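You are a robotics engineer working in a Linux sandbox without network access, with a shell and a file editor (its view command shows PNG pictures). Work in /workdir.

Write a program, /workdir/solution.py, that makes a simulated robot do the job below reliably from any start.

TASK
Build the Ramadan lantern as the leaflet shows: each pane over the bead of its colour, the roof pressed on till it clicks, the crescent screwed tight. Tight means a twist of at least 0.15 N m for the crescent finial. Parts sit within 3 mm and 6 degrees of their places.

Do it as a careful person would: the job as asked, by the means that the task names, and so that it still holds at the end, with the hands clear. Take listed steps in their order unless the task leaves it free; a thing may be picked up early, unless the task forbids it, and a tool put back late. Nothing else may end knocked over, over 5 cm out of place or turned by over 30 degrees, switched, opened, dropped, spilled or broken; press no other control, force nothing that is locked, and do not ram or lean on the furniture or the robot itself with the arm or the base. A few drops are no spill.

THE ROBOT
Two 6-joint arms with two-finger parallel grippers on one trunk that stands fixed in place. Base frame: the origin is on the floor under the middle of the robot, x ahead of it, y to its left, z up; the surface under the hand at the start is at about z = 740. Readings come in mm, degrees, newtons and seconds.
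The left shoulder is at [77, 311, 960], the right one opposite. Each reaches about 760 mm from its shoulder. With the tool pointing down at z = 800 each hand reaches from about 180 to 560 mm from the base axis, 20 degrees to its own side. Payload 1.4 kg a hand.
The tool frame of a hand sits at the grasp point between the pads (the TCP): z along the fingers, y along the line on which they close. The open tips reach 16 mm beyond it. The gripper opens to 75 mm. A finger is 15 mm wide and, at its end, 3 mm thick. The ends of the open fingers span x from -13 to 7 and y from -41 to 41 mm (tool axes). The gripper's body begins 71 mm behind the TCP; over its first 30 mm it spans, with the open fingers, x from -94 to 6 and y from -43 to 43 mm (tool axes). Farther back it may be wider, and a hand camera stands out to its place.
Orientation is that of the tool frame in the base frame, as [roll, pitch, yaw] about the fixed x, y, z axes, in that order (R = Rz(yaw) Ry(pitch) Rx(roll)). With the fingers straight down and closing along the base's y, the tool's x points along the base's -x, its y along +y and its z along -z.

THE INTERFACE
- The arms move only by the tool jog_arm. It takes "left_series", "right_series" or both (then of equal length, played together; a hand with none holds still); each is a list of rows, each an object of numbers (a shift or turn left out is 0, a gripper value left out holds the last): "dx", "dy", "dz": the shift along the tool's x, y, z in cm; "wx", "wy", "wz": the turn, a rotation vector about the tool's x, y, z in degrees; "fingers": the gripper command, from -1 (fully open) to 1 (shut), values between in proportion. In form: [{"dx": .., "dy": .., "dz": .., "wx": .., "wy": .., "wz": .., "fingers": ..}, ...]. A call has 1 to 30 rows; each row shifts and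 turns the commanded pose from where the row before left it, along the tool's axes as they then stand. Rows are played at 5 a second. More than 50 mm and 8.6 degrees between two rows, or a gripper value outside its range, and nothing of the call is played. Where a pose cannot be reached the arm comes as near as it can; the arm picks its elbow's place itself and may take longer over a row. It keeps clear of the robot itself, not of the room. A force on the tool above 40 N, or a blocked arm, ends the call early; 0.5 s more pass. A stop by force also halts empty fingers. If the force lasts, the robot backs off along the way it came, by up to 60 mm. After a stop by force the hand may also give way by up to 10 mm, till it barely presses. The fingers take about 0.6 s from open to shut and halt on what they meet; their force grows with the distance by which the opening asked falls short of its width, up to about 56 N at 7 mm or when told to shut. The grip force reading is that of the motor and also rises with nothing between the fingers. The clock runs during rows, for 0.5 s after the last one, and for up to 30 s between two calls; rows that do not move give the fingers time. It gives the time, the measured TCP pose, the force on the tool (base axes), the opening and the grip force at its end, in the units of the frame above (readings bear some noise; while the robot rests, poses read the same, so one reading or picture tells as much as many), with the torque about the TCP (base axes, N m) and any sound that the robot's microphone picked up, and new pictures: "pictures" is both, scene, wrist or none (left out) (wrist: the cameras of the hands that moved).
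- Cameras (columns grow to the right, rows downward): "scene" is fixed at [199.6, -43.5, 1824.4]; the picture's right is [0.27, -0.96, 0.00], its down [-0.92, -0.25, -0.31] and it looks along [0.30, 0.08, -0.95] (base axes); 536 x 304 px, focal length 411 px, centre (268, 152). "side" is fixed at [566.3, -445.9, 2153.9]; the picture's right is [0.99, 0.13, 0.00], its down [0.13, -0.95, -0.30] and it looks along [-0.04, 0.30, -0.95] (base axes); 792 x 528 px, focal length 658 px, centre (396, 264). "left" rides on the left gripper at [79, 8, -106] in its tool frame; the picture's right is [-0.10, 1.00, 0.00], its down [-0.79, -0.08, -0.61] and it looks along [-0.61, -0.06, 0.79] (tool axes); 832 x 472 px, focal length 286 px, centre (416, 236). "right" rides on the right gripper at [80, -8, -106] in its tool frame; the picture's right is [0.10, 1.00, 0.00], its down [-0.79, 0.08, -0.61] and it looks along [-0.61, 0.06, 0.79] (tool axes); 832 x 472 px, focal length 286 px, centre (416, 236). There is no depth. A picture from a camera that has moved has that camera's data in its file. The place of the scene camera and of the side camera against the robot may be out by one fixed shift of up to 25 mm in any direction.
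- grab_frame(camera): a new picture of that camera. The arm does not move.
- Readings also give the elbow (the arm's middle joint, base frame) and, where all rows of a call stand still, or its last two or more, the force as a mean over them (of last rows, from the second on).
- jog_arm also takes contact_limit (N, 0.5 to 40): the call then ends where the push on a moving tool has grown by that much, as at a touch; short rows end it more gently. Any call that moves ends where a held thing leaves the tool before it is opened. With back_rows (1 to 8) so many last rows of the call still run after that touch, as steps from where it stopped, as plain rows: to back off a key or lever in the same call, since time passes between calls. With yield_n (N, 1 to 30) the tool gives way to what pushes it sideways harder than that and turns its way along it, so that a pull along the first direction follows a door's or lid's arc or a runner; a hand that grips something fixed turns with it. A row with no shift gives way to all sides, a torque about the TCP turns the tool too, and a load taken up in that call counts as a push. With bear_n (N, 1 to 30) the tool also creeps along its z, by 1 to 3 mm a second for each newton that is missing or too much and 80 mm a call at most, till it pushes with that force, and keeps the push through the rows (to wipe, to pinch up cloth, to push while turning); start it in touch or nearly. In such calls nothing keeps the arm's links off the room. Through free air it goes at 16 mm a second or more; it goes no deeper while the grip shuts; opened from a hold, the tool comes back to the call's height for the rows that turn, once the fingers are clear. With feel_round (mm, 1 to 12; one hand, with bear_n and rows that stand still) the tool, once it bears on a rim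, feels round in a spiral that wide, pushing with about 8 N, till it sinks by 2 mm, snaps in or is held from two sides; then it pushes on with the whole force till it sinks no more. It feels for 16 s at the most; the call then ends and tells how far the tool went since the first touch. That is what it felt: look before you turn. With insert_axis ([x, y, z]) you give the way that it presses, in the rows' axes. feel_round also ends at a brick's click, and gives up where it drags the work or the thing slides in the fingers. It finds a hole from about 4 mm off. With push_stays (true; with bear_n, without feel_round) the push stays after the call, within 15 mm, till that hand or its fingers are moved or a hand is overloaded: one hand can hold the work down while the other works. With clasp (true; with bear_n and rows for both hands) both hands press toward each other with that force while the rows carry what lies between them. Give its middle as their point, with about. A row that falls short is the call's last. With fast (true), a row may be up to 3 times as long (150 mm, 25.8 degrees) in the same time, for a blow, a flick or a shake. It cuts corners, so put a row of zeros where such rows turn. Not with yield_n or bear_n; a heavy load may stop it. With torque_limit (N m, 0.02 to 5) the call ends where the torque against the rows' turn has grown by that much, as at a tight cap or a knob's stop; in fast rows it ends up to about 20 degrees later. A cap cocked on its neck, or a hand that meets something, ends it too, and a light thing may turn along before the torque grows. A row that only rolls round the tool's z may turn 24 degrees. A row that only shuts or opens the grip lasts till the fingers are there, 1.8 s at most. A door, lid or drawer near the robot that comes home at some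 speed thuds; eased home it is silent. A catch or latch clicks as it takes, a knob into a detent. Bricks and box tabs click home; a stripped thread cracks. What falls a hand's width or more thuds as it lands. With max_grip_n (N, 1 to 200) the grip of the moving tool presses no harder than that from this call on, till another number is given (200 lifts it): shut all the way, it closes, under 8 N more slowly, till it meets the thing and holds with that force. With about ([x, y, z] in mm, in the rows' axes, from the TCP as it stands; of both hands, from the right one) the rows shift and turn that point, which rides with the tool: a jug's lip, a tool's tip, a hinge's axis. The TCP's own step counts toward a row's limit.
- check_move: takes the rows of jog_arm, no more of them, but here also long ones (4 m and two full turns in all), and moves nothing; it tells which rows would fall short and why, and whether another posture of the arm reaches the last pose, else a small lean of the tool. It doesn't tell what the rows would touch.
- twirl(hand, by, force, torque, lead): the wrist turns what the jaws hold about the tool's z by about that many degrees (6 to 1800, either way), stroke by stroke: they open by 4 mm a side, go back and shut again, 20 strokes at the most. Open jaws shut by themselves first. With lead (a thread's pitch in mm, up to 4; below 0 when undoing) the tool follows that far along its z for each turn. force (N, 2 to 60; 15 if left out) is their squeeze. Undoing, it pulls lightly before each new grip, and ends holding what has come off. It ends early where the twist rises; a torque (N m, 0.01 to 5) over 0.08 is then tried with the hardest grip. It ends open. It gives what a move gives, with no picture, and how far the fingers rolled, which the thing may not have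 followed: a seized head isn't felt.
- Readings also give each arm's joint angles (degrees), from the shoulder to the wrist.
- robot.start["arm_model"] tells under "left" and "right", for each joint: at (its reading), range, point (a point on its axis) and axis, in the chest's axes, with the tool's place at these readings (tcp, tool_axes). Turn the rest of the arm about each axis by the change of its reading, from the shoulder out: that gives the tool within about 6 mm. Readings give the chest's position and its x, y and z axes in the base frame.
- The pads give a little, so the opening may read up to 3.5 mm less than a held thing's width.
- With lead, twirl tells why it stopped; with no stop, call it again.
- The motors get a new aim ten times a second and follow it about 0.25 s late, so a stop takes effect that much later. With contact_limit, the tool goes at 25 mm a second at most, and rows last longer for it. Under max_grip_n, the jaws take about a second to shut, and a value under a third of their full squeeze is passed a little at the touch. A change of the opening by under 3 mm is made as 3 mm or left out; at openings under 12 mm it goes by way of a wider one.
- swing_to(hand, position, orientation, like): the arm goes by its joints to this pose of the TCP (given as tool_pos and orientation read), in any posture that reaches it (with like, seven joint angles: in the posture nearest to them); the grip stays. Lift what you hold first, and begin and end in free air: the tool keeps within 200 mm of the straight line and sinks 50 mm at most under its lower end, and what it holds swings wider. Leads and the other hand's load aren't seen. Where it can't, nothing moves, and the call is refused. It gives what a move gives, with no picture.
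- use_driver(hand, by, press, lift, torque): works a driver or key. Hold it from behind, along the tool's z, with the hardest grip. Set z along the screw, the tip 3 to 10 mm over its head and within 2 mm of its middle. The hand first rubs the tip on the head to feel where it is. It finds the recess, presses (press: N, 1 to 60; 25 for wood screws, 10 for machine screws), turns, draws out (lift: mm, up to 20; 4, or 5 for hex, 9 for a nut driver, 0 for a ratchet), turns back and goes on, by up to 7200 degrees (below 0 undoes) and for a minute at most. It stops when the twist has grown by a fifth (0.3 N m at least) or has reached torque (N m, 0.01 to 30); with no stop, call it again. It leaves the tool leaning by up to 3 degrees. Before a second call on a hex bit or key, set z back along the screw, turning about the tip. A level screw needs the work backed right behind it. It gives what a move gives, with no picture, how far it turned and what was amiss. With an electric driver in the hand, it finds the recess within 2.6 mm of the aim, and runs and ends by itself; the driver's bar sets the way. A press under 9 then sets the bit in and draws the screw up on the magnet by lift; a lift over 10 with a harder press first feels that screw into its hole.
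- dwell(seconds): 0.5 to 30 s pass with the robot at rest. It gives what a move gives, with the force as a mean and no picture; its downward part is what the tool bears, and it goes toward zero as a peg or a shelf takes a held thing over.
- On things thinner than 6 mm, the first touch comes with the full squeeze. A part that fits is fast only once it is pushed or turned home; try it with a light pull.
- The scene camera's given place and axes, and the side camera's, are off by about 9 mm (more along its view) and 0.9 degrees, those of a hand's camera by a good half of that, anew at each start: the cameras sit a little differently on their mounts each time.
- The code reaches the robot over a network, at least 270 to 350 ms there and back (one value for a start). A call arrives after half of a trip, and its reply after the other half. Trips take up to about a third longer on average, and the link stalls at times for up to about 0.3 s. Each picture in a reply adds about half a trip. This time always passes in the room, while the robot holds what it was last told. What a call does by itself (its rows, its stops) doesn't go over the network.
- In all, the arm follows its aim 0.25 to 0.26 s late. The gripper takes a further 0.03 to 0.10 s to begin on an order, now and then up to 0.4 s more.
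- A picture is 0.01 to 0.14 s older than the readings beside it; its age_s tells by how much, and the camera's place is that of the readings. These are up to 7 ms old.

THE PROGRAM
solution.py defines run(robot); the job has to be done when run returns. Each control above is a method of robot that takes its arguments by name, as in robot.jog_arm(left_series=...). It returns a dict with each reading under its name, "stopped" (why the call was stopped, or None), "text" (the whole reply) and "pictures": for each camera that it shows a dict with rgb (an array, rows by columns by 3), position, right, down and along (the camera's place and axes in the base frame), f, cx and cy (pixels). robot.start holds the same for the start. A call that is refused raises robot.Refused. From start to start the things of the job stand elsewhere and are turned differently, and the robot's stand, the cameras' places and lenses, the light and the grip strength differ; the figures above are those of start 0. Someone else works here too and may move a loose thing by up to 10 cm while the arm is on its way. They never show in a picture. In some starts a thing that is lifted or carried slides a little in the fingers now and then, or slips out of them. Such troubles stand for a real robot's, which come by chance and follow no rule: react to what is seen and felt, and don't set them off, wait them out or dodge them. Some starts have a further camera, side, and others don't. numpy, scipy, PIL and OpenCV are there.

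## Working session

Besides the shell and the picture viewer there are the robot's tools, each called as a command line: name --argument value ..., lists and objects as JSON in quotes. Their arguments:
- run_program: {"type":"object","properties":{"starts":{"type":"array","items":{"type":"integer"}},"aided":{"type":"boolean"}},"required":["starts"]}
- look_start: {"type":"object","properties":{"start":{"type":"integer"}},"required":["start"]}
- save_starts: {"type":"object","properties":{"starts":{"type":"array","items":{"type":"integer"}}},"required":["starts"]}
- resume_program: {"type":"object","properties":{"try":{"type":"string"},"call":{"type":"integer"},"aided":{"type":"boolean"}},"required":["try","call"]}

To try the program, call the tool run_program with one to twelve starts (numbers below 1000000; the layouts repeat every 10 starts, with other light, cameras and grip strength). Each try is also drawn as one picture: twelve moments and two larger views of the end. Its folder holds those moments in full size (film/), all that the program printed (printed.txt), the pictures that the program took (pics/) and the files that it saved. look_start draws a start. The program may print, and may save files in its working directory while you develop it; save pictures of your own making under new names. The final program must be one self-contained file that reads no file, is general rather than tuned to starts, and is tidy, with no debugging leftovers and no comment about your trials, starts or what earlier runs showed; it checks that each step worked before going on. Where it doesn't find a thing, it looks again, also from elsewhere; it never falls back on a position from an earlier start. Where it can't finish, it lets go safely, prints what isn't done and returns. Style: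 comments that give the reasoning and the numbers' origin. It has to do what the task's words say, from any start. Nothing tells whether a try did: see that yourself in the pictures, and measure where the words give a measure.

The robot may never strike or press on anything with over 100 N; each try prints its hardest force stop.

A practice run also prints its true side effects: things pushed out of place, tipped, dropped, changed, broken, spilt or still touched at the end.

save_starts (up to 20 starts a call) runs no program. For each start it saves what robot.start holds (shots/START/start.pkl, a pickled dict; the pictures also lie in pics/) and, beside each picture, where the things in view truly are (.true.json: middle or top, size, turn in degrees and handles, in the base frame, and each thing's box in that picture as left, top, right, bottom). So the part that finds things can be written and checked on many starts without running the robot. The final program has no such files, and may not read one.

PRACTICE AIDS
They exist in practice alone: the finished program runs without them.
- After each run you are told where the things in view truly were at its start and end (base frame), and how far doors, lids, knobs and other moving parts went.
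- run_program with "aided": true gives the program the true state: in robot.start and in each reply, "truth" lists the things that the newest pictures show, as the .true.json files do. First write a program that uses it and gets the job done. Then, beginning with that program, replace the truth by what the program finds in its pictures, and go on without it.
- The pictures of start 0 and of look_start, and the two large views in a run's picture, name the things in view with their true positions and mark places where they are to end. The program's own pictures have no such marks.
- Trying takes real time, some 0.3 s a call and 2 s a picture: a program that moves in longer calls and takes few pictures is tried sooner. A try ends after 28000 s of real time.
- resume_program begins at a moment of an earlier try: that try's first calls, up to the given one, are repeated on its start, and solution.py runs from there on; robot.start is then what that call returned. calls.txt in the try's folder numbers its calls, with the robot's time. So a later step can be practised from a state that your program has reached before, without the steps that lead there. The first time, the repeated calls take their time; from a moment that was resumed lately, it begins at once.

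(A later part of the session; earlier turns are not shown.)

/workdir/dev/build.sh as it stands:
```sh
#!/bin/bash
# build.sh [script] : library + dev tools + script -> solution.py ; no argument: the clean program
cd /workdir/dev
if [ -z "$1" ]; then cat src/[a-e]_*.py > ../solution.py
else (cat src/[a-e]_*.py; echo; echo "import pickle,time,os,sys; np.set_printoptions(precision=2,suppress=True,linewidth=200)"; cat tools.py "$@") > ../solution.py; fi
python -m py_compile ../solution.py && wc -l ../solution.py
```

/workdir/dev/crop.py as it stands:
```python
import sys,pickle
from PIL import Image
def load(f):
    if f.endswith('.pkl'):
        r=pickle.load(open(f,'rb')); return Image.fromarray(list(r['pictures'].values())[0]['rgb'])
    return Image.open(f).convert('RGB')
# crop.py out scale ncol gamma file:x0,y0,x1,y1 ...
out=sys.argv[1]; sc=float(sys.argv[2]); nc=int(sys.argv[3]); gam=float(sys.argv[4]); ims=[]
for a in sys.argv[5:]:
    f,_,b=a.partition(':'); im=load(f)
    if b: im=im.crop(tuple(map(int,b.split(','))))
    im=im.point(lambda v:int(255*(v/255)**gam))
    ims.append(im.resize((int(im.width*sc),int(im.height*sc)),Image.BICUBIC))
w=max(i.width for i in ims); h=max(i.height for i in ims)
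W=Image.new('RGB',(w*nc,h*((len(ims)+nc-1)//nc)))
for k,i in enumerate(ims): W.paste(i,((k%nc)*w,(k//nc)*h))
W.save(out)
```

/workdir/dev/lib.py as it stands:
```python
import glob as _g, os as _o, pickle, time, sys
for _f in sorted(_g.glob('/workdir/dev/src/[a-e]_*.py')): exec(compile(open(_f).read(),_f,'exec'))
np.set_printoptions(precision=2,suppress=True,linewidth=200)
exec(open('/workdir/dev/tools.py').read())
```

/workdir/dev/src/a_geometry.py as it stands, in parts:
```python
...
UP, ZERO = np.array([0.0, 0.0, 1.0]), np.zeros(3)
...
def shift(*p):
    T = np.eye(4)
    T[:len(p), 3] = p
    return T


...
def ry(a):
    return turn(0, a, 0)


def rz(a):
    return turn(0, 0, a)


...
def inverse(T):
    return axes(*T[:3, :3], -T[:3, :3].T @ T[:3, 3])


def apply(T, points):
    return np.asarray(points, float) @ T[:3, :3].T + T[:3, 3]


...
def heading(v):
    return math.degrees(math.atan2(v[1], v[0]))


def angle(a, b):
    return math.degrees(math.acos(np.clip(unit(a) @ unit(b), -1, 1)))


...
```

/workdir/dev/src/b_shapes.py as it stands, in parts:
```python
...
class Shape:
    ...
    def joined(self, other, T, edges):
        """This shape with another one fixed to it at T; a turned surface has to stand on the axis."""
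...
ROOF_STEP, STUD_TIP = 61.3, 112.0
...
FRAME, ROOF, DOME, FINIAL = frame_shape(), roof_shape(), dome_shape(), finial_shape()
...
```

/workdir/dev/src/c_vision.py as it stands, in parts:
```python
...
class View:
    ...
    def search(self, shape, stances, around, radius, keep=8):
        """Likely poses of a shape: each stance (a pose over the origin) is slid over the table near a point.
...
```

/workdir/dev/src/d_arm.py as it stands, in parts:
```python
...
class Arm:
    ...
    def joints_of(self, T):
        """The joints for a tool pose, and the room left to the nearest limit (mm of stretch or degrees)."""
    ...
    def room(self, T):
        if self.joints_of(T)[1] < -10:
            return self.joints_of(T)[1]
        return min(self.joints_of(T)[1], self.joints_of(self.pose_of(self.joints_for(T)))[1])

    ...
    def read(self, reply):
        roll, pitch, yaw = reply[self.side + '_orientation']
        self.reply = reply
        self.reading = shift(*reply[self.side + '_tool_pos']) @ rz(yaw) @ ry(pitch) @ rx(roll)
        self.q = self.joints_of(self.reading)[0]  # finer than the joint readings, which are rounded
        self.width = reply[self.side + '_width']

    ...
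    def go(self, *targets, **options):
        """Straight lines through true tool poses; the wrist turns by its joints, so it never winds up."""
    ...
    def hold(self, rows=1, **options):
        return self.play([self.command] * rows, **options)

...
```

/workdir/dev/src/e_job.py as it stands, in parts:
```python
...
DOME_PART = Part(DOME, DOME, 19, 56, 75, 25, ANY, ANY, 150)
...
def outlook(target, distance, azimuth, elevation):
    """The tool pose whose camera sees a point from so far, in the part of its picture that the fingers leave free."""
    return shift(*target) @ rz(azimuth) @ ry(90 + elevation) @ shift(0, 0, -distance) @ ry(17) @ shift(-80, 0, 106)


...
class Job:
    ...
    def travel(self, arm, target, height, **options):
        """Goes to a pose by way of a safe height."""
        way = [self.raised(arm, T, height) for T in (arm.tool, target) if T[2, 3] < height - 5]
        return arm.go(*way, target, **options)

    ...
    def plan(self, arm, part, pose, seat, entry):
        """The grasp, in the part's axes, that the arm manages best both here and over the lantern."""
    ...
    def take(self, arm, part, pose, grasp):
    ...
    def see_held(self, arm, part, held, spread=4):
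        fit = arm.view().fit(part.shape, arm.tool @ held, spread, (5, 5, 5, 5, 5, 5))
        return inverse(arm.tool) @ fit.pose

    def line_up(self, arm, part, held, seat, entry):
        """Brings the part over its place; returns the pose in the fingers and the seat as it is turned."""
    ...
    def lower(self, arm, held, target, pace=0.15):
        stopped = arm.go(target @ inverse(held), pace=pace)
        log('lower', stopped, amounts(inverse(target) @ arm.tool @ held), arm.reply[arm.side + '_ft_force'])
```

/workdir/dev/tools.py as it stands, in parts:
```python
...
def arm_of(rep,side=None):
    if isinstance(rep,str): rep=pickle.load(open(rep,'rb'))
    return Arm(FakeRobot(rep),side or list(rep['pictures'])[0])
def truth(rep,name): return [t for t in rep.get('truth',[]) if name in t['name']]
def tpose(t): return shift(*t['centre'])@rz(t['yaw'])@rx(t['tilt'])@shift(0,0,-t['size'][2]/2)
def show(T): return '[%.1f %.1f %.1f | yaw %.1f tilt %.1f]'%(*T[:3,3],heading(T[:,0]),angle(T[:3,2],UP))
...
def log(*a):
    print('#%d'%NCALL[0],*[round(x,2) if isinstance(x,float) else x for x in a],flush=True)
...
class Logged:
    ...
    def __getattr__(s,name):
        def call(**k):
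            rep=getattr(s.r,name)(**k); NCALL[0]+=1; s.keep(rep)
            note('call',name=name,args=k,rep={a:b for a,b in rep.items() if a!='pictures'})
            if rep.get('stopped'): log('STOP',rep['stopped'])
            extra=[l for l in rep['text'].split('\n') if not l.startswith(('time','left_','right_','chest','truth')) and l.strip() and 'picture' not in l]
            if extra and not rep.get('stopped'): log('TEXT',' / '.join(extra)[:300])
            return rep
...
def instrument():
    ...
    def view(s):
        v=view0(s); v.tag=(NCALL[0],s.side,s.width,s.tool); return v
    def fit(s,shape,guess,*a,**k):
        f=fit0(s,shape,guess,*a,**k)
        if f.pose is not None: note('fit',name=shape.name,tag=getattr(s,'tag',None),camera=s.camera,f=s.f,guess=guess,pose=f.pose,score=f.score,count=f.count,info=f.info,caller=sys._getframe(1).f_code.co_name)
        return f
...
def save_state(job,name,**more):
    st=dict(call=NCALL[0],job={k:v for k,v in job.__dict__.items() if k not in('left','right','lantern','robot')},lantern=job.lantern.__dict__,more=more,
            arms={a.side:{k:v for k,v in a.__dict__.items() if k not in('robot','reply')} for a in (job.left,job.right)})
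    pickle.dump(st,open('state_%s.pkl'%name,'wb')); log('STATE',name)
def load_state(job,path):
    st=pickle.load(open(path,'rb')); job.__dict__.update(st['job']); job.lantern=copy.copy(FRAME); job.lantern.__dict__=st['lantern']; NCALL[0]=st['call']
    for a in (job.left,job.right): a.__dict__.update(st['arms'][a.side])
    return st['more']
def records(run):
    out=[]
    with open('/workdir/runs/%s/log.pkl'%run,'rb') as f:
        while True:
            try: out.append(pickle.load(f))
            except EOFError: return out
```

View /workdir/runs/010_start103/film.png

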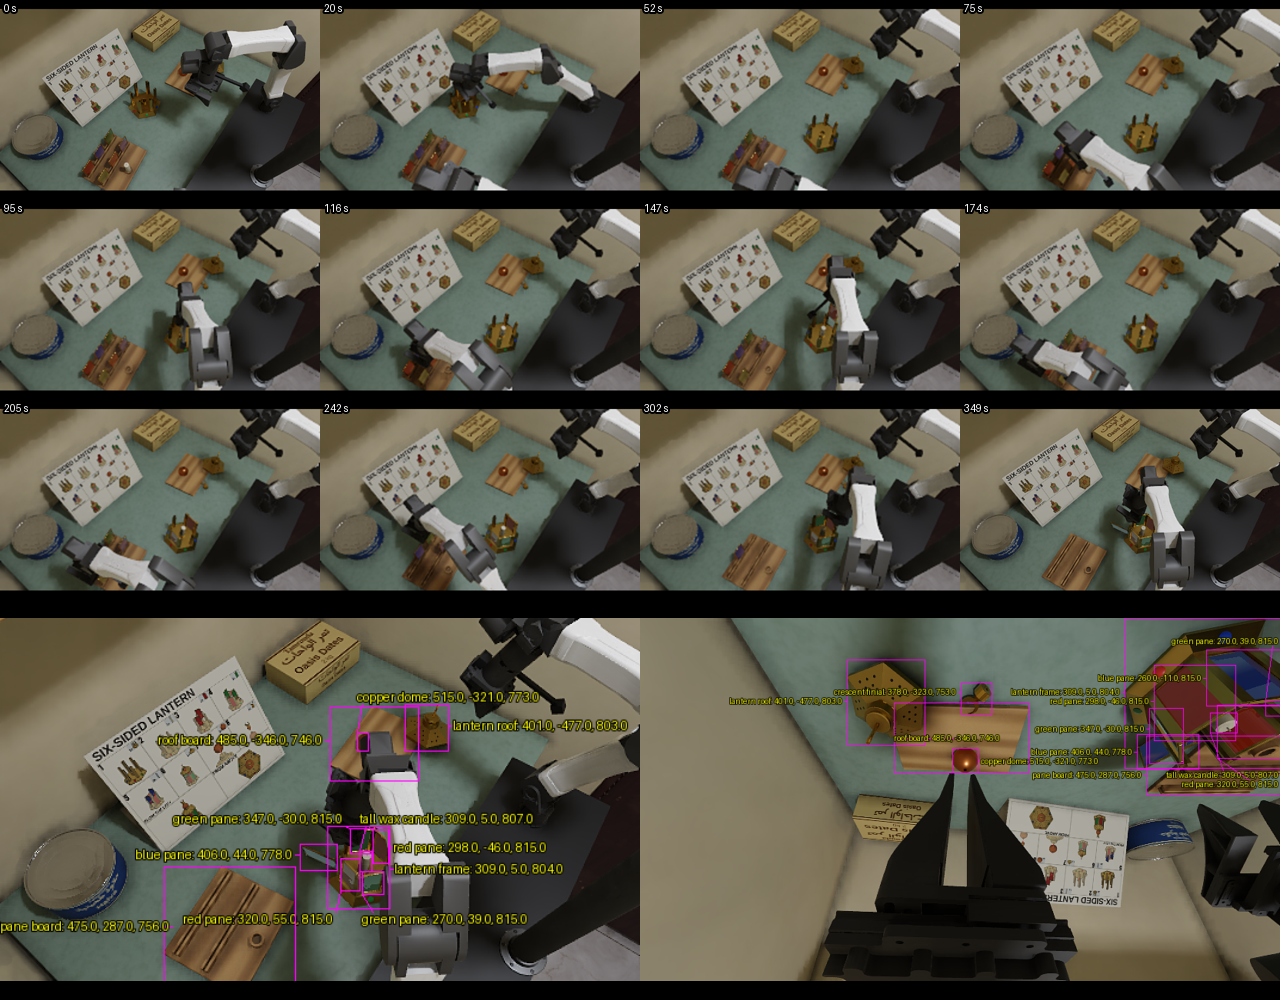

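```bash
cd /workdir/dev; python - <<'E'
from lib import *
R=records('010_start103')
P=[r for r in R if r['kind']=='play' and r['side']=='left']
for a,b in zip(P,P[1:]):
    if 48<b['call']<92 or b['call']>166: print(b['call'],'dcmd',(b['command']-a['command']).round(2),'dq',(b['q']-a['q']).round(2),'lag',(b['command']-b['q']).round(2))
print(P[-1]['droop'],P[-4]['q'])
E
```

```text
49 dcmd [-0.22 -3.21 -4.5   7.47  0.1  -0.07] dq [-0.18 -2.84 -3.91  7.48  0.04 -0.24] lag [-0.13 -0.62 -1.    0.23 -0.06  0.12]
50 dcmd [-50.62   3.82 -30.11  34.41 -24.71  57.11] dq [-50.61   2.54 -30.19  34.36 -24.31  56.66] lag [-0.14  0.67 -0.92  0.29 -0.47  0.58]
51 dcmd [ 0.43 -0.13  5.45 -5.71 -0.92  0.17] dq [ 0.01 -0.19  4.72 -5.33 -0.68  0.16] lag [ 0.29  0.73 -0.19 -0.09 -0.71  0.59]
52 dcmd [-0.55  0.   -0.    0.28  0.24 -0.22] dq [-0.18  0.15 -0.11  0.15 -0.18 -0.01] lag [-0.08  0.57 -0.08  0.04 -0.29  0.38]
53 dcmd [ 0.6   0.   -0.82  0.    0.    0.  ] dq [ 0.25  0.13 -0.14  0.13  0.02  0.18] lag [ 0.26  0.44 -0.76 -0.1  -0.3   0.2 ]
54 dcmd [-0.54 -0.87 -0.1   0.    0.   -0.  ] dq [-0.28 -0.   -0.45  0.17 -0.01 -0.08] lag [-0.   -0.42 -0.4  -0.26 -0.29  0.28]
55 dcmd [ 0.6   0.89  0.84 -0.    0.    0.  ] dq [ 0.24 -0.06  0.26 -0.29  0.09 -0.08] lag [ 0.35  0.53  0.18  0.02 -0.38  0.36]
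56 dcmd [-0.53 -0.    0.2  -0.    0.    0.  ] dq [-0.2   0.4   0.07  0.48 -0.03  0.23] lag [ 0.02  0.13  0.31 -0.45 -0.36  0.13]
58 dcmd [ 0.61 -0.99 -1.02  0.    0.    0.  ] dq [ 0.28 -0.05 -0.12 -0.45  0.   -0.05] lag [ 0.35 -0.81 -0.58 -0.01 -0.36  0.18]
59 dcmd [-0.51 -0.35  1.01 -0.   -0.   -0.  ] dq [-0.27 -0.17  0.15  0.1  -0.08  0.05] lag [ 0.11 -0.99  0.27 -0.1  -0.28  0.13]
60 dcmd [ 0.65 -0.19  0.07  0.   -0.    0.  ] dq [ 0.54 -0.25  0.18 -0.11  0.02  0.06] lag [ 0.22 -0.94  0.16  0.01 -0.3   0.06]
61 dcmd [-0.75 -0.09  0.06 -0.    0.    0.  ] dq [-0.44 -0.14  0.06 -0.    0.08 -0.24] lag [-0.1  -0.89  0.15  0.01 -0.38  0.3 ]
62 dcmd [ 0.51  0.   -0.75  0.   -0.    0.  ] dq [ 0.21 -0.01 -0.38  0.23 -0.    0.13] lag [ 0.21 -0.88 -0.22 -0.22 -0.38  0.17]
64 dcmd [ 0.    0.95  0.95 -0.    0.    0.  ] dq [-0.1  -0.08  0.68 -0.45  0.   -0.12] lag [ 0.3   0.14  0.05  0.23 -0.38  0.29]
65 dcmd [ 0.09 -0.9   0.07  0.    0.   -0.  ] dq [ 0.07  0.03 -0.13  0.39  0.01  0.08] lag [ 0.32 -0.78  0.25 -0.16 -0.39  0.21]
66 dcmd [ 0.    0.91 -0.94 -0.    0.    0.  ] dq [ 0.01  0.02 -0.06 -0.1  -0.   -0.04] lag [ 0.31  0.12 -0.63 -0.06 -0.39  0.25]
68 dcmd [ 0.    0.09 -0.24 -0.   -0.    0.  ] dq [ 0.01  0.05 -0.59  0.16 -0.08  0.05] lag [ 0.3   0.16 -0.28 -0.22 -0.31  0.2 ]
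69 dcmd [0.   0.18 0.86 0.   0.   0.  ] dq [ 0.03  0.04  0.7  -0.47  0.03  0.03] lag [ 0.27  0.3  -0.12  0.24 -0.34  0.17]
71 dcmd [ 0.02  0.43  4.17 -4.54 -0.19  0.27] dq [ 0.08  0.23  4.31 -4.76 -0.35 -0.11] lag [ 0.21  0.5  -0.27  0.47 -0.18  0.54]
72 dcmd [ -0.     2.26  11.67 -13.85   0.56   0.  ] dq [ -0.05   2.23  10.49 -12.54  -0.16  -0.08] lag [ 0.27  0.53  0.91 -0.84  0.54  0.62]
73 dcmd [ 0.  0.  0. -0.  0. -0.] dq [ 0.03  0.04  0.18 -0.21 -0.01  0.03] lag [ 0.24  0.49  0.73 -0.63  0.55  0.59]
74 dcmd [ -0.01  -2.96 -12.35  13.92  -0.33  -0.34] dq [ -0.06  -1.26 -12.2   13.91   0.16  -0.07] lag [ 0.29 -1.2   0.59 -0.62  0.06  0.33]
75 dcmd [ 62.69   8.45  -6.03  -1.48  19.68 -45.18] dq [ 62.64   6.59  -5.4   -2.2   19.8  -44.87] lag [ 0.34  0.66 -0.05  0.1  -0.06  0.01]
76 dcmd [ -0.07   2.35   7.44 -16.51   0.96  -1.11] dq [  0.1    2.53   6.6  -15.81   0.8   -0.91] lag [ 0.16  0.48  0.8  -0.59  0.1  -0.19]
77 dcmd [-0.45  0.66  3.98 -4.77 -0.83  0.57] dq [-0.17  0.27  4.76 -5.34 -0.5   0.2 ] lag [-0.11  0.87  0.01 -0.03 -0.22  0.18]
78 dcmd [-0.25  1.22  3.11 -4.63  0.57 -0.51] dq [-0.07  1.55  2.39 -4.04  0.23 -0.06] lag [-0.29  0.55  0.73 -0.61  0.11 -0.28]
79 dcmd [-0.07  0.19  0.21  0.28 -0.24  0.22] dq [-0.11  0.14  0.53 -0.18  0.05 -0.1 ] lag [-0.25  0.59  0.41 -0.16 -0.17  0.04]
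80 dcmd [-0.  0. -0.  0.  0. -0.] dq [ 0.03  0.26  0.08  0.05 -0.06  0.12] lag [-0.29  0.33  0.32 -0.21 -0.11 -0.08]
81 dcmd [ 0.04 -3.32 -5.11  7.33 -0.02  0.14] dq [-0.07 -1.66 -4.69  7.05 -0.01  0.02] lag [-0.17 -1.33 -0.1   0.07 -0.12  0.04]
82 dcmd [-50.29 -21.43   3.09  31.55 -20.29  59.28] dq [-50.19 -22.83   3.1   31.81 -19.97  58.83] lag [-0.26  0.08 -0.11 -0.18 -0.44  0.49]
83 dcmd [ 2.42 -1.84  7.14 -6.54 -3.19  0.87] dq [ 1.76 -0.82  6.46 -6.15 -2.8   0.83] lag [ 0.4  -0.93  0.56 -0.57 -0.83  0.53]
84 dcmd [-0.57 -0.14 -0.8   0.28  0.24 -0.22] dq [-0.28 -0.18  0.06 -0.31  0.   -0.06] lag [ 0.11 -0.89 -0.29  0.02 -0.59  0.37]
85 dcmd [ 0.56 -0.17  0.91  0.    0.   -0.  ] dq [ 0.41 -0.65  0.94 -0.16 -0.3   0.13] lag [ 0.27 -0.41 -0.32  0.18 -0.29  0.24]
86 dcmd [-0.47  0.9  -1.13  0.    0.   -0.  ] dq [-0.06  0.13 -0.66  0.09 -0.01  0.12] lag [-0.14  0.36 -0.79  0.09 -0.28  0.11]
87 dcmd [-0.    0.1   0.84 -0.    0.   -0.  ] dq [-0.06  0.32  0.03  0.21 -0.06 -0.01] lag [-0.09  0.14  0.02 -0.12 -0.22  0.12]
88 dcmd [ 0.53 -0.   -0.87 -0.    0.    0.  ] dq [ 0.22 -0.03 -0.08 -0.11  0.12 -0.15] lag [ 0.22  0.16 -0.77 -0.01 -0.34  0.27]
90 dcmd [ 0.03  0.71  5.06 -4.53  0.56  0.23] dq [ 0.08  0.36  3.87 -4.39 -0.51  0.16] lag [ 0.18  0.51  0.42 -0.16  0.73  0.33]
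91 dcmd [ -0.     3.17  11.29 -14.4    0.    -0.  ] dq [ -0.15   3.31  11.24 -14.33  -0.26   0.48] lag [ 0.33  0.38  0.47 -0.22  0.99 -0.14]
167 dcmd [-0.1  -4.25 -4.28  7.36 -0.19  0.27] dq [ 0.11 -2.31 -3.86  6.95 -0.17  0.24] lag [-0.23 -1.04 -0.61  0.35 -0.33  0.16]
168 dcmd [-49.79  -5.96 -18.7   46.71  26.4  -57.57] dq [-50.27  -7.44 -18.66  47.05  25.77 -57.71] lag [ 0.25  0.44 -0.64  0.02  0.29  0.3 ]
169 dcmd [ 0.79 -1.78  5.54 -5.69 -1.8   2.06] dq [ 0.62 -0.27  4.1  -4.82 -0.98  1.58] lag [ 0.42 -1.08  0.79 -0.85 -0.53  0.78]
170 dcmd [-0.51 -0.27  0.1   0.28  0.24 -0.22] dq [-0.26 -0.19  0.16 -0.04  0.08  0.08] lag [ 0.17 -1.16  0.73 -0.54 -0.37  0.49]
171 dcmd [ 0.54 -0.14  0.   -0.   -0.    0.  ] dq [ 0.29 -0.78  0.8  -0.44 -0.07  0.3 ] lag [ 0.42 -0.52 -0.06 -0.1  -0.3   0.19]
172 dcmd [-0.58  1.   -1.03 -0.    0.    0.  ] dq [-0.31  0.23 -0.77  0.11  0.07 -0.17] lag [ 0.14  0.25 -0.32 -0.21 -0.37  0.36]
173 dcmd [ 0.54  0.11  1.05  0.   -0.    0.  ] dq [ 0.36  0.14  0.44 -0.23 -0.1   0.17] lag [ 0.32  0.22  0.29  0.02 -0.27  0.18]
174 dcmd [-0.61 -0.94  0.09 -0.   -0.    0.  ] dq [-0.3  -0.   -0.05  0.1   0.01  0.06] lag [ 0.01 -0.72  0.43 -0.07 -0.29  0.12]
176 dcmd [ 0.97  1.52  3.87 -4.52 -0.96  0.67] dq [ 0.28 -0.15  2.28 -3.22  0.99  0.63] lag [ 0.7   0.95  2.02 -1.37 -2.24  0.17]
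177 dcmd [ -0.     2.63  11.57 -14.21   0.    -0.52] dq [  2.94  -0.02  10.64 -20.57   7.79   0.94] lag [ -2.24   3.6    2.96   5.   -10.03  -1.29]
178 dcmd [ 0. -0.  0. -0. -0.  0.] dq [-2.48  3.27  2.7   4.75 -9.06 -0.88] lag [ 0.23  0.33  0.26  0.25 -0.97 -0.41]
179 dcmd [  0.24  -3.24 -10.68  12.79   0.38   0.46] dq [  0.16  -2.19 -10.49  13.57  -0.3   -0.28] lag [ 0.32 -0.73  0.06 -0.53 -0.29  0.33]
[ 0.23  0.23  0.25 -0.21 -0.31  0.31] [-51.63  18.94  85.85  57.33  32.84 -63.39]
```

```bash
cd /workdir/dev; python - <<'E'
from lib import *
R=records('010_start104')
for r in R:
    if r['kind']=='call' and r['call']<17: print(r['call'],r['rep']['time'],r['rep']['right_tool_pos'],r['rep']['right_width'],r['rep']['right_ft_force'],[(t['centre'],t['yaw']) for t in truth(r['rep'],'frame')])
P=[r for r in R if r['kind']=='play' and r['side']=='right']
for a,b in zip(P,P[1:]):
    print(b['call'],'dq',(b['q']-a['q']).round(2),'lag',(b['command']-b['q']).round(2))
E
```

```text
1 2.1 [309.7, -122.0, 974.4] 75.1 [0.1, 0.9, -0.2] [([516.0, -16.0, 804.0], 88.0)]
2 5.0 [260.3, -361.2, 1019.9] 75.1 [1.4, 0.1, 1.5] [([516.0, -16.0, 804.0], 88.0)]
3 7.9 [330.8, -126.9, 1006.1] 10.3 [-1.7, -1.1, -0.9] [([516.0, -16.0, 804.0], 88.0)]
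4 12.2 [458.2, -45.4, 969.8] 10.3 [-0.8, -0.2, 0.0] [([516.0, -16.0, 804.0], 88.0)]
5 16.1 [440.5, 8.9, 945.6] 10.3 [1.6, 0.4, 0.9] [([516.0, -16.0, 804.0], 88.0)]
6 20.1 [466.1, -38.5, 901.1] 50.2 [1.1, 0.9, 0.2] [([516.0, -16.0, 804.0], 88.0)]
7 22.0 [466.1, -37.6, 857.2] 50.2 [0.4, -0.5, 0.7] [([516.0, -16.0, 804.0], 88.0)]
8 24.6 [465.1, -36.9, 853.5] 20.2 [1.0, 0.2, 1.2] [([516.0, -16.0, 804.0], 88.0)]
9 28.3 [254.4, -12.6, 855.2] 15.1 [4.9, 0.5, -0.4] [([310.0, -51.0, 804.0], 26.0)]
10 29.6 [254.9, -12.8, 855.2] 15.1 [2.8, 0.0, -0.2] [([310.0, -51.0, 804.0], 26.0)]
11 30.9 [253.8, -12.0, 855.3] 50.2 [1.4, 0.4, 0.0] [([310.0, -51.0, 804.0], 26.0)]
12 32.5 [252.3, -14.4, 913.9] 50.2 [0.9, 0.4, -1.2] [([310.0, -51.0, 804.0], 26.0)]
13 34.8 [288.4, -17.4, 944.6] 10.3 [-1.2, -1.3, -1.4] [([310.0, -51.0, 804.0], 26.0)]
14 39.5 [228.9, -25.3, 944.2] 10.3 [2.4, 1.5, 0.9] [([310.0, -51.0, 804.0], 26.0)]
15 45.3 [311.5, -59.8, 943.1] 10.3 [1.8, 0.4, 0.5] [([310.0, -51.0, 804.0], 26.0)]
16 50.6 [369.4, -275.9, 939.0] 10.3 [-1.3, 0.6, -0.7] [([310.0, -51.0, 804.0], 26.0)]
3 dq [ 51.85  16.72  -7.81 -16.95  -9.89  24.65] lag [-0.14  0.31 -0.32 -0.61  0.3   0.17]
4 dq [ -0.98  38.85 -41.78   7.08   3.83  -7.35] lag [-0.21  0.72 -0.75  0.58  0.31 -0.26]
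5 dq [ 10.7    4.95  -2.06   1.63 -24.03  51.16] lag [ 0.21  0.6   0.14  0.03 -0.27  0.45]
6 dq [-10.19  -0.02   9.29 -11.77  22.72 -49.84] lag [-0.21  0.34  0.62 -0.53  0.06 -0.24]
7 dq [ 0.37  1.47  7.79 -9.85 -0.8  -0.03] lag [ 0.08  0.76  0.42 -0.43 -0.26 -0.12]
8 dq [ 0.06  0.39  0.14 -0.24  0.22 -0.03] lag [ 0.01  0.36  0.28 -0.19 -0.48 -0.09]
9 dq [ 24.55 -28.44  42.54 -13.83  -9.17  24.61] lag [ 0.6  -1.19  0.86  2.34  0.77 -0.56]
10 dq [-0.08 -0.14  0.23 -0.31 -0.   -0.03] lag [ 0.4  -0.38  0.28  0.14 -0.17  0.19]
11 dq [ 0.25 -0.06  0.07 -0.09 -0.06  0.03] lag [ 0.15 -0.31  0.2   0.23 -0.11  0.16]
12 dq [-0.01 -5.18 -8.41 14.13  0.06 -0.18] lag [ 0.32 -0.61 -0.55  0.26 -0.23  0.34]
13 dq [ -6.86   4.95 -13.44  10.04  11.47 -29.65] lag [-0.09  0.42 -0.43  0.34  0.   -0.1 ]
14 dq [ 13.79  -5.32   6.42  10.62 -27.49  77.4 ] lag [ 0.28 -0.84  0.63  0.18 -0.45  0.3 ]
15 dq [ -18.66    9.76  -12.41    3.77   33.45 -126.62] lag [-0.24 -0.97  0.5  -0.    0.26 -0.45]
16 dq [-41.61 -16.44  20.74 -17.97  -5.99  48.42] lag [-0.04  0.09  0.24 -0.05 -0.28  0.38]
17 dq [  0.85  14.65   2.56 -13.62   1.39  -8.38] lag [-0.07  0.8  -0.11  0.23  0.3  -0.31]
18 dq [ 0.51  2.65  2.43 -4.8  -0.16  0.28] lag [ 0.12  0.58  0.28 -0.53 -0.21  0.26]
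19 dq [-0.1   3.24  1.91 -5.21 -0.22  0.1 ] lag [-0.15  0.24  0.45 -0.42 -0.14  0.32]
20 dq [-0.06 -0.03  0.11 -0.18  0.01  0.04] lag [-0.09  0.26  0.34 -0.23 -0.15  0.27]
21 dq [ 0.05 -3.75 -3.15  8.   -0.21  0.17] lag [-0.2  -1.29 -0.73  0.18 -0.09  0.06]
22 dq [ 39.7   -4.75 -20.52  24.2   -1.82  12.73] lag [ 0.12  0.02 -0.71 -0.09 -0.55  0.37]
23 dq [ 0.32  1.32  2.81 -4.21 -0.69  0.97] lag [ 0.04  0.19 -0.08 -0.45 -0.43  0.48]
24 dq [-0.5   0.23 -0.16  0.03  0.15  0.19] lag [-0.12 -0.03 -0.95 -0.2  -0.34  0.07]
25 dq [ 0.28 -0.06 -0.35  0.12 -0.06  0.17] lag [ 0.15 -0.93 -0.8  -0.31 -0.28 -0.1 ]
26 dq [-0.25 -0.    0.   -0.    0.01 -0.05] lag [-0.16 -0.92 -0.8  -0.31 -0.29 -0.05]
27 dq [ 0.32  0.1  -0.14  0.05 -0.21  0.02] lag [ 0.05 -1.02 -0.66 -0.36 -0.09 -0.07]
28 dq [-0.41 -0.22  0.49 -0.38  0.13 -0.1 ] lag [-0.05 -0.8  -0.34  0.01 -0.22  0.04]
30 dq [ 0.52 -0.19  0.2  -0.11 -0.24  0.11] lag [ 0.1  -0.97 -0.37  0.12  0.02 -0.08]
31 dq [-0.32 -0.31  0.01  0.09  0.13 -0.11] lag [-0.13 -0.96 -0.27  0.03 -0.11  0.04]
32 dq [ 0.23  0.01  0.03 -0.04 -0.01  0.03] lag [ 0.18 -1.03 -0.31  0.07 -0.1   0.01]
33 dq [-0.3  -0.05 -0.03  0.07  0.06 -0.19] lag [-0.05 -1.06 -0.23 -0.01 -0.16  0.2 ]
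34 dq [ 0.3   0.01 -0.01  0.01 -0.06  0.19] lag [ 0.26 -1.06 -0.22 -0.01 -0.1   0.01]
36 dq [ 0.29  0.89  1.61 -2.2  -0.06 -0.1 ] lag [ 0.01  0.37  0.5  -1.    0.41 -0.37]
37 dq [-0.01  0.02  0.01  0.07 -0.07 -0.11] lag [0.05 0.84 0.76 0.2  0.01 0.12]
38 dq [-0.02 -0.06  0.22 -0.16  0.01 -0.02] lag [ 0.06  2.1   1.5   0.93 -0.02  0.05]
39 dq [-0.06  0.05  0.12 -0.07  0.12 -0.06] lag [ 0.1   3.15  2.55  1.35 -0.09  0.1 ]
40 dq [ 0.03 -0.15  0.32 -0.27 -0.01  0.02] lag [0.01 4.51 3.29 2.   0.03 0.02]
41 dq [ 0.07  0.15  0.25 -0.3   0.04 -0.13] lag [-0.03  5.38  4.31  2.6   0.01  0.18]
42 dq [-0.03  0.33  0.67 -0.4   0.02 -0.03] lag [0.07 6.35 4.82 3.12 0.05 0.09]
43 dq [ 0.08 -0.05  0.33 -0.38  0.03 -0.12] lag [-0.04  7.83  6.    2.96  0.05  0.19]
44 dq [-0.07 -1.05 -0.58  0.03 -0.13  0.02] lag [ 0.11  0.75  0.4  -0.29  0.05 -0.01]
45 dq [ 0.06  0.08  0.06  0.06 -0.01  0.06] lag [ 0.05  0.67  0.34 -0.35  0.06 -0.07]
46 dq [  0.12  -1.43 -16.87  17.6    0.11  -0.37] lag [ 0.17  0.42 -0.55  0.49  0.09  0.12]
```

```bash
cd /workdir/dev; python - <<'E'
p='tools.py'; s=open(p).read()
s=s.replace("and 'picture' not in l]","and 'picture' not in l and 'joints allow' not in l and l!='taken']")
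s+='''
def tfit(job,arm,R,name,shape,pick=None,T=None):
    """look at a thing known from the truth and fit it"""
    if T is None:
        ts=[t for t in R.start['truth']+list(R.truth) if name in t['name'] and 'board' not in t['name']]
        t=pick(ts) if pick else ts[-1]; T=tpose(t)
    c=apply(T,shape.middle)
    P=[outlook(c,d,heading(c-arm.base),e) for d in (250,300,350) for e in (55,45)]
    job.travel(arm,[p for p in P if arm.room(p)>10 and p[2,3]>920][0],job.safe,width=10,pictures='wrist')
    v=arm.view(); C=v.search(shape,[shift(0,0,T[2,3])@shift(*-T[:3,3])@T],T[:2,3],0,keep=1)
    f=v.fit(shape,C[0],5); log(name,f.score,f.count,show(f.pose),show(T)); return f.pose
def first(run,name): 
    import json
    return tpose([t for t in json.load(open('/workdir/shots/%d/pics/000_scene.true.json'%(run%10)))['things'] if name in t['name'] and 'board' not in t['name']][0])
'''
open(p,'w').write(s)
E
cat > x_two.py <<'E'
def run(robot):
    instrument(); R=Logged(robot); job=Job(R); m=load_state(job,'/workdir/runs/010_start104/state_roof.pkl'); a=job.right; job.safe=1030
    roof=m['seat']; job.lantern=job.lantern.joined(ROOF,roof,True)
    P=DOME_PART; pose=tfit(job,a,R,'dome',P.resting,T=first(4,'dome')); seat=shift(0,0,120+ROOF_STEP)
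    g=job.plan(a,P,pose,seat,232); log('grasp',angle(g[:3,2],UP))
    held=job.take(a,P,pose,g); log('width',a.width)
    D=shift(380,-80,1130)@rz(75)@ry(-90)
    T=max((D@rz(k)@inverse(held) for k in range(0,360,15)),key=lambda T:min(a.room(T),15)-abs(a.joints_of(T)[0][5])*.1); log(a.room(T),a.joints_of(T)[0])
    job.travel(a,T,1050); held=job.see_held(a,P,held)
    L=job.left
    for az,d in ((-105,210),(-85,190)):
        V=outlook(D[:3,3],d,az,5); log(L.room(V)); L.go(V,width=0,pictures='wrist')
    V=outlook(apply(a.frame,[0,0,232]),220,-110,10); log(L.room(V)); L.go(shift(0,60,60)@V); L.go(V)
    a.go(shift(0,0,270)@a.frame@shift(0,0,P.grip)@rz(heading(a.frame[:3,3]-a.base)-heading(a.frame[:,0]))@ry(150))
    held,seat=job.line_up(a,P,held,seat,232); L.hold(pictures='wrist'); save_state(job,'domeover',held=held,seat=seat)
    for h in (40,25,10,0,-6):
        job.lower(a,held,shift(0,0,h)@a.frame@seat); L.hold(pictures='wrist')
    a.hold(width=P.opening); a.go(shift(0,0,70)@a.tool,pictures='wrist'); L.hold(pictures='wrist'); log(truth(a.reply,'dome'),truth(a.reply,'frame'))
    save_state(job,'dome',seat=seat)
E
./build.sh x_two.py
```

```text
979 ../solution.py
```

resume_program --try "010_start104" --call 46 --aided true

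```text
start 104: the program crashed; ended at 116 s after 8 calls; force stops 0; side effects: ln dome is still touched; picture: runs/011_start104/film.png
truly, at the start (base frame, mm): lantern frame middle [516.0, -16.0, 804.0], turned 88.0 degrees; tall wax candle middle [412.0, 324.0, 795.0], turned -85.0 degrees; red pane middle [477.0, 330.0, 803.0], turned -85.0 degrees; green pane middle [470.0, 406.0, 803.0], turned -85.0 degrees; blue pane middle [483.0, 254.0, 803.0], turned -85.0 degrees; red pane middle [543.0, 412.0, 803.0], turned -85.0 degrees; green pane middle [556.0, 261.0, 803.0], turned -85.0 degrees; blue pane middle [549.0, 336.0, 803.0], turned -85.0 degrees; copper dome middle [518.0, -421.0, 773.0], turned -132.0 degrees; lantern roof middle [396.0, -270.0, 808.0], turned -59.0 degrees; crescent finial middle [384.0, -438.0, 749.0], turned -109.0 degrees; roof board middle [485.0, -300.0, 746.0], turned -90.0 degrees; pane board middle [482.0, 331.0, 756.0], turned -85.0 degrees
truly, at the end (base frame, mm): lantern frame middle [310.0, -51.0, 804.0], turned 26.0 degrees; tall wax candle middle [412.0, 324.0, 795.0], turned -85.0 degrees; red pane middle [477.0, 330.0, 803.0], turned -85.0 degrees; green pane middle [470.0, 406.0, 803.0], turned -85.0 degrees; blue pane middle [483.0, 254.0, 803.0], turned -85.0 degrees; red pane middle [543.0, 412.0, 803.0], turned -85.0 degrees; green pane middle [556.0, 261.0, 803.0], turned -85.0 degrees; blue pane middle [549.0, 336.0, 803.0], turned -85.0 degrees; copper dome middle [373.0, -105.0, 1129.0], turned -63.0 degrees; lantern roof middle [310.0, -51.0, 916.0], turned -34.0 degrees; crescent finial middle [384.0, -438.0, 749.0], turned -109.0 degrees; pane board middle [482.0, 331.0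, 756.0], turned -85.0 degrees; roof board middle [485.0, -300.0, 746.0], turned -90.0 degrees
#47 dome 0.61 72 [507.5 -423.4 750.3 | yaw -132.0 tilt 1.2] [518.0 -421.0 752.0 | yaw -132.0 tilt 0.0]
#47 grasp 150.0
#52 width 55.6
#52 20.0 [ 11.96 -15.32 149.96 -62.71  34.76  73.55]
#54 -21.58
Traceback (most recent call last):
  File "solution.py", line 972, in run
    V=outlook(D[:3,3],d,az,5); log(L.room(V)); L.go(V,width=0,pictures='wrist')
                                               ~~~~^^^^^^^^^^^^^^^^^^^^^^^^^^^^
  File "solution.py", line 607, in go
    raise Failed('a pose is out of reach')
<run_path>.Failed: a pose is out of reach
```

```bash
cd /workdir/dev; python - <<'E'
from lib import *
L=arm_of('../shots/4/start.pkl','left'); Rr=arm_of('../shots/4/start.pkl','right')
for c in ([380,-80,1130],[430,-100,1100],[310,-51,972],[300,0,972]):
  print(c)
  for el in (0,15,30):
    print(el,[(az,int(L.room(outlook(c,210,az,el)))) for az in range(-120,1,15)])
E
```

```text
[380, -80, 1130]
0 [(-120, -92), (-105, -11), (-90, 27), (-75, 46), (-60, 44), (-45, 43), (-30, 49), (-15, 33), (0, 18)]
15 [(-120, -111), (-105, -53), (-90, -2), (-75, 26), (-60, 35), (-45, 36), (-30, 30), (-15, 11), (0, -34)]
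30 [(-120, -134), (-105, -98), (-90, -66), (-75, -43), (-60, -30), (-45, -28), (-30, -37), (-15, -57), (0, -87)]
[430, -100, 1100]
0 [(-120, -119), (-105, -23), (-90, 27), (-75, 45), (-60, 54), (-45, 52), (-30, 56), (-15, 39), (0, 23)]
15 [(-120, -132), (-105, -70), (-90, -14), (-75, 25), (-60, 41), (-45, 43), (-30, 38), (-15, 15), (0, -29)]
30 [(-120, -152), (-105, -113), (-90, -78), (-75, -51), (-60, -36), (-45, -31), (-30, -39), (-15, -58), (0, -88)]
[310, -51, 972]
0 [(-120, -11), (-105, 16), (-90, 28), (-75, 27), (-60, 22), (-45, 23), (-30, 30), (-15, 24), (0, 15)]
15 [(-120, 0), (-105, 31), (-90, 42), (-75, 43), (-60, 37), (-45, 38), (-30, 45), (-15, 39), (0, 22)]
30 [(-120, -2), (-105, 17), (-90, 32), (-75, 42), (-60, 46), (-45, 45), (-30, 40), (-15, 29), (0, 12)]
[300, 0, 972]
0 [(-120, -23), (-105, 15), (-90, 21), (-75, 24), (-60, 14), (-45, 13), (-30, 23), (-15, 23), (0, 15)]
15 [(-120, -8), (-105, 20), (-90, 37), (-75, 34), (-60, 27), (-45, 27), (-30, 33), (-15, 39), (0, 24)]
30 [(-120, -3), (-105, 14), (-90, 29), (-75, 38), (-60, 43), (-45, 43), (-30, 40), (-15, 30), (0, 16)]
```

```bash
cd /workdir/dev; sed -i 's/rz(75)@ry(-90)/rz(95)@ry(-90)/; s/((-105,210),(-85,190))/((-85,210),(-60,190))/; s/220,-110,10)/220,-75,10)/; s/L.go(shift(0,60,60)@V)/L.go(shift(0,30,40)@V)/' x_two.py; ./build.sh x_two.py
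```

```text
979 ../solution.py
```

resume_program --try "010_start104" --call 46 --aided true

```text
start 104: the program ran to its end; ended at 161 s after 35 calls; force stops 0; side effects: none; picture: runs/012_start104/film.png
truly, at the start (base frame, mm): lantern frame middle [516.0, -16.0, 804.0], turned 88.0 degrees; tall wax candle middle [412.0, 324.0, 795.0], turned -85.0 degrees; red pane middle [477.0, 330.0, 803.0], turned -85.0 degrees; green pane middle [470.0, 406.0, 803.0], turned -85.0 degrees; blue pane middle [483.0, 254.0, 803.0], turned -85.0 degrees; red pane middle [543.0, 412.0, 803.0], turned -85.0 degrees; green pane middle [556.0, 261.0, 803.0], turned -85.0 degrees; blue pane middle [549.0, 336.0, 803.0], turned -85.0 degrees; copper dome middle [518.0, -421.0, 773.0], turned -132.0 degrees; lantern roof middle [396.0, -270.0, 808.0], turned -59.0 degrees; crescent finial middle [384.0, -438.0, 749.0], turned -109.0 degrees; roof board middle [485.0, -300.0, 746.0], turned -90.0 degrees; pane board middle [482.0, 331.0, 756.0], turned -85.0 degrees
truly, at the end (base frame, mm): lantern frame middle [310.0, -51.0, 804.0], turned 26.0 degrees; tall wax candle middle [412.0, 324.0, 795.0], turned -85.0 degrees; red pane middle [477.0, 330.0, 803.0], turned -85.0 degrees; green pane middle [470.0, 406.0, 803.0], turned -85.0 degrees; blue pane middle [483.0, 254.0, 803.0], turned -85.0 degrees; red pane middle [543.0, 412.0, 803.0], turned -85.0 degrees; green pane middle [556.0, 261.0, 803.0], turned -85.0 degrees; blue pane middle [549.0, 336.0, 803.0], turned -85.0 degrees; copper dome middle [310.0, -52.0, 937.0], turned -80.0 degrees; lantern roof middle [310.0, -51.0, 916.0], turned -34.0 degrees; crescent finial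 middle [384.0, -438.0, 749.0], turned -109.0 degrees; roof board middle [485.0, -300.0, 746.0], turned -90.0 degrees
#47 dome 0.78 70 [505.7 -423.4 752.1 | yaw -132.0 tilt 4.7] [518.0 -421.0 752.0 | yaw -132.0 tilt 0.0]
#47 grasp 150.0
#55 width 55.4
#55 28.63 [  6.25  -3.6  136.81 -57.4   58.79  89.37]
#57 37.3
#58 53.51
#59 36.05
#63 line [-0.68 -0.44 17.89  0.67 -0.31  0.38] [  9.9    0.54  15.27 139.9  -81.22 -36.78]
#65 line [-1.76 -0.69 -0.49 -0.04  0.31 -0.01] [  9.8    0.58  15.28 139.93 -81.15 -36.47]
#67 line [ 0.18  0.2  -0.67 -0.23  0.2  -0.39] [ 10.01   0.61  15.11 139.86 -81.05 -36.77]
#68 STATE domeover
#69 lower None [-1.   -0.79  0.89  0.05 -0.03 -0.09] [2.2, 0.6, -0.3]
#71 lower None [ 0.05 -0.4   0.7  -0.    0.04 -0.24] [0.0, -0.3, 0.3]
#73 lower None [-0.24  0.24  2.55  0.24  0.21 -0.24] [-0.1, -0.1, -0.3]
#75 lower None [-1.    0.61  1.46  0.25  0.21 -0.24] [-0.2, 0.3, 1.4]
#77 lower None [-0.96 -0.11  0.57  0.12  0.23 -0.19] [0.5, 0.9, 1.0]
#81 [{'name': 'copper dome', 'centre': [310.0, -52.0, 937.0], 'size': [56.0, 56.0, 42.0], 'yaw': -80.0, 'tilt': 0, 'foot_top_z': [916.0, 958.0]}] [{'name': 'lantern frame', 'centre': [310.0, -51.0, 804.0], 'size': [173.0, 150.0, 128.0], 'yaw': 26.0, 'tilt': 0, 'foot_top_z': [740.0, 868.0]}]
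#81 STATE dome
```

```bash
cd /workdir; ls runs/012_start104/pics/*.png | xargs -n1 basename | tr '\n' ' '; P=runs/012_start104/pics; python dev/crop.py pics/m.png 2.6 3 0.7 $(ls $P/*left.png | sed -n '1,2p;3,4p;7,9p' | sed 's/$/:320,50,520,220/') $(ls $P/*right.png | sed -n '7,8p' | sed 's/$/:316,60,516,230/')
```

```text
061_right.png 062_right.png 064_right.png 065_right.png 076_right.png 077_left.png 078_left.png 084_right.png 086_right.png 088_right.png 089_left.png 092_left.png 094_left.png 096_left.png 099_left.png 101_left.png 103_right.png 104_left.png 
```

```bash
cd /workdir; P=runs/012_start104/pics; python dev/crop.py pics/m.png 2.4 3 0.7 $P/077_left.png:320,50,540,220 $P/078_left.png:320,50,540,220 $P/089_left.png:320,50,540,220 $P/092_left.png:320,50,540,220 $P/101_left.png:320,50,540,220 $P/104_left.png:320,50,540,220 $P/084_right.png:320,40,540,210 $P/088_right.png:320,40,540,210 $P/103_right.png:320,40,540,210
```

```text
(no output)
```

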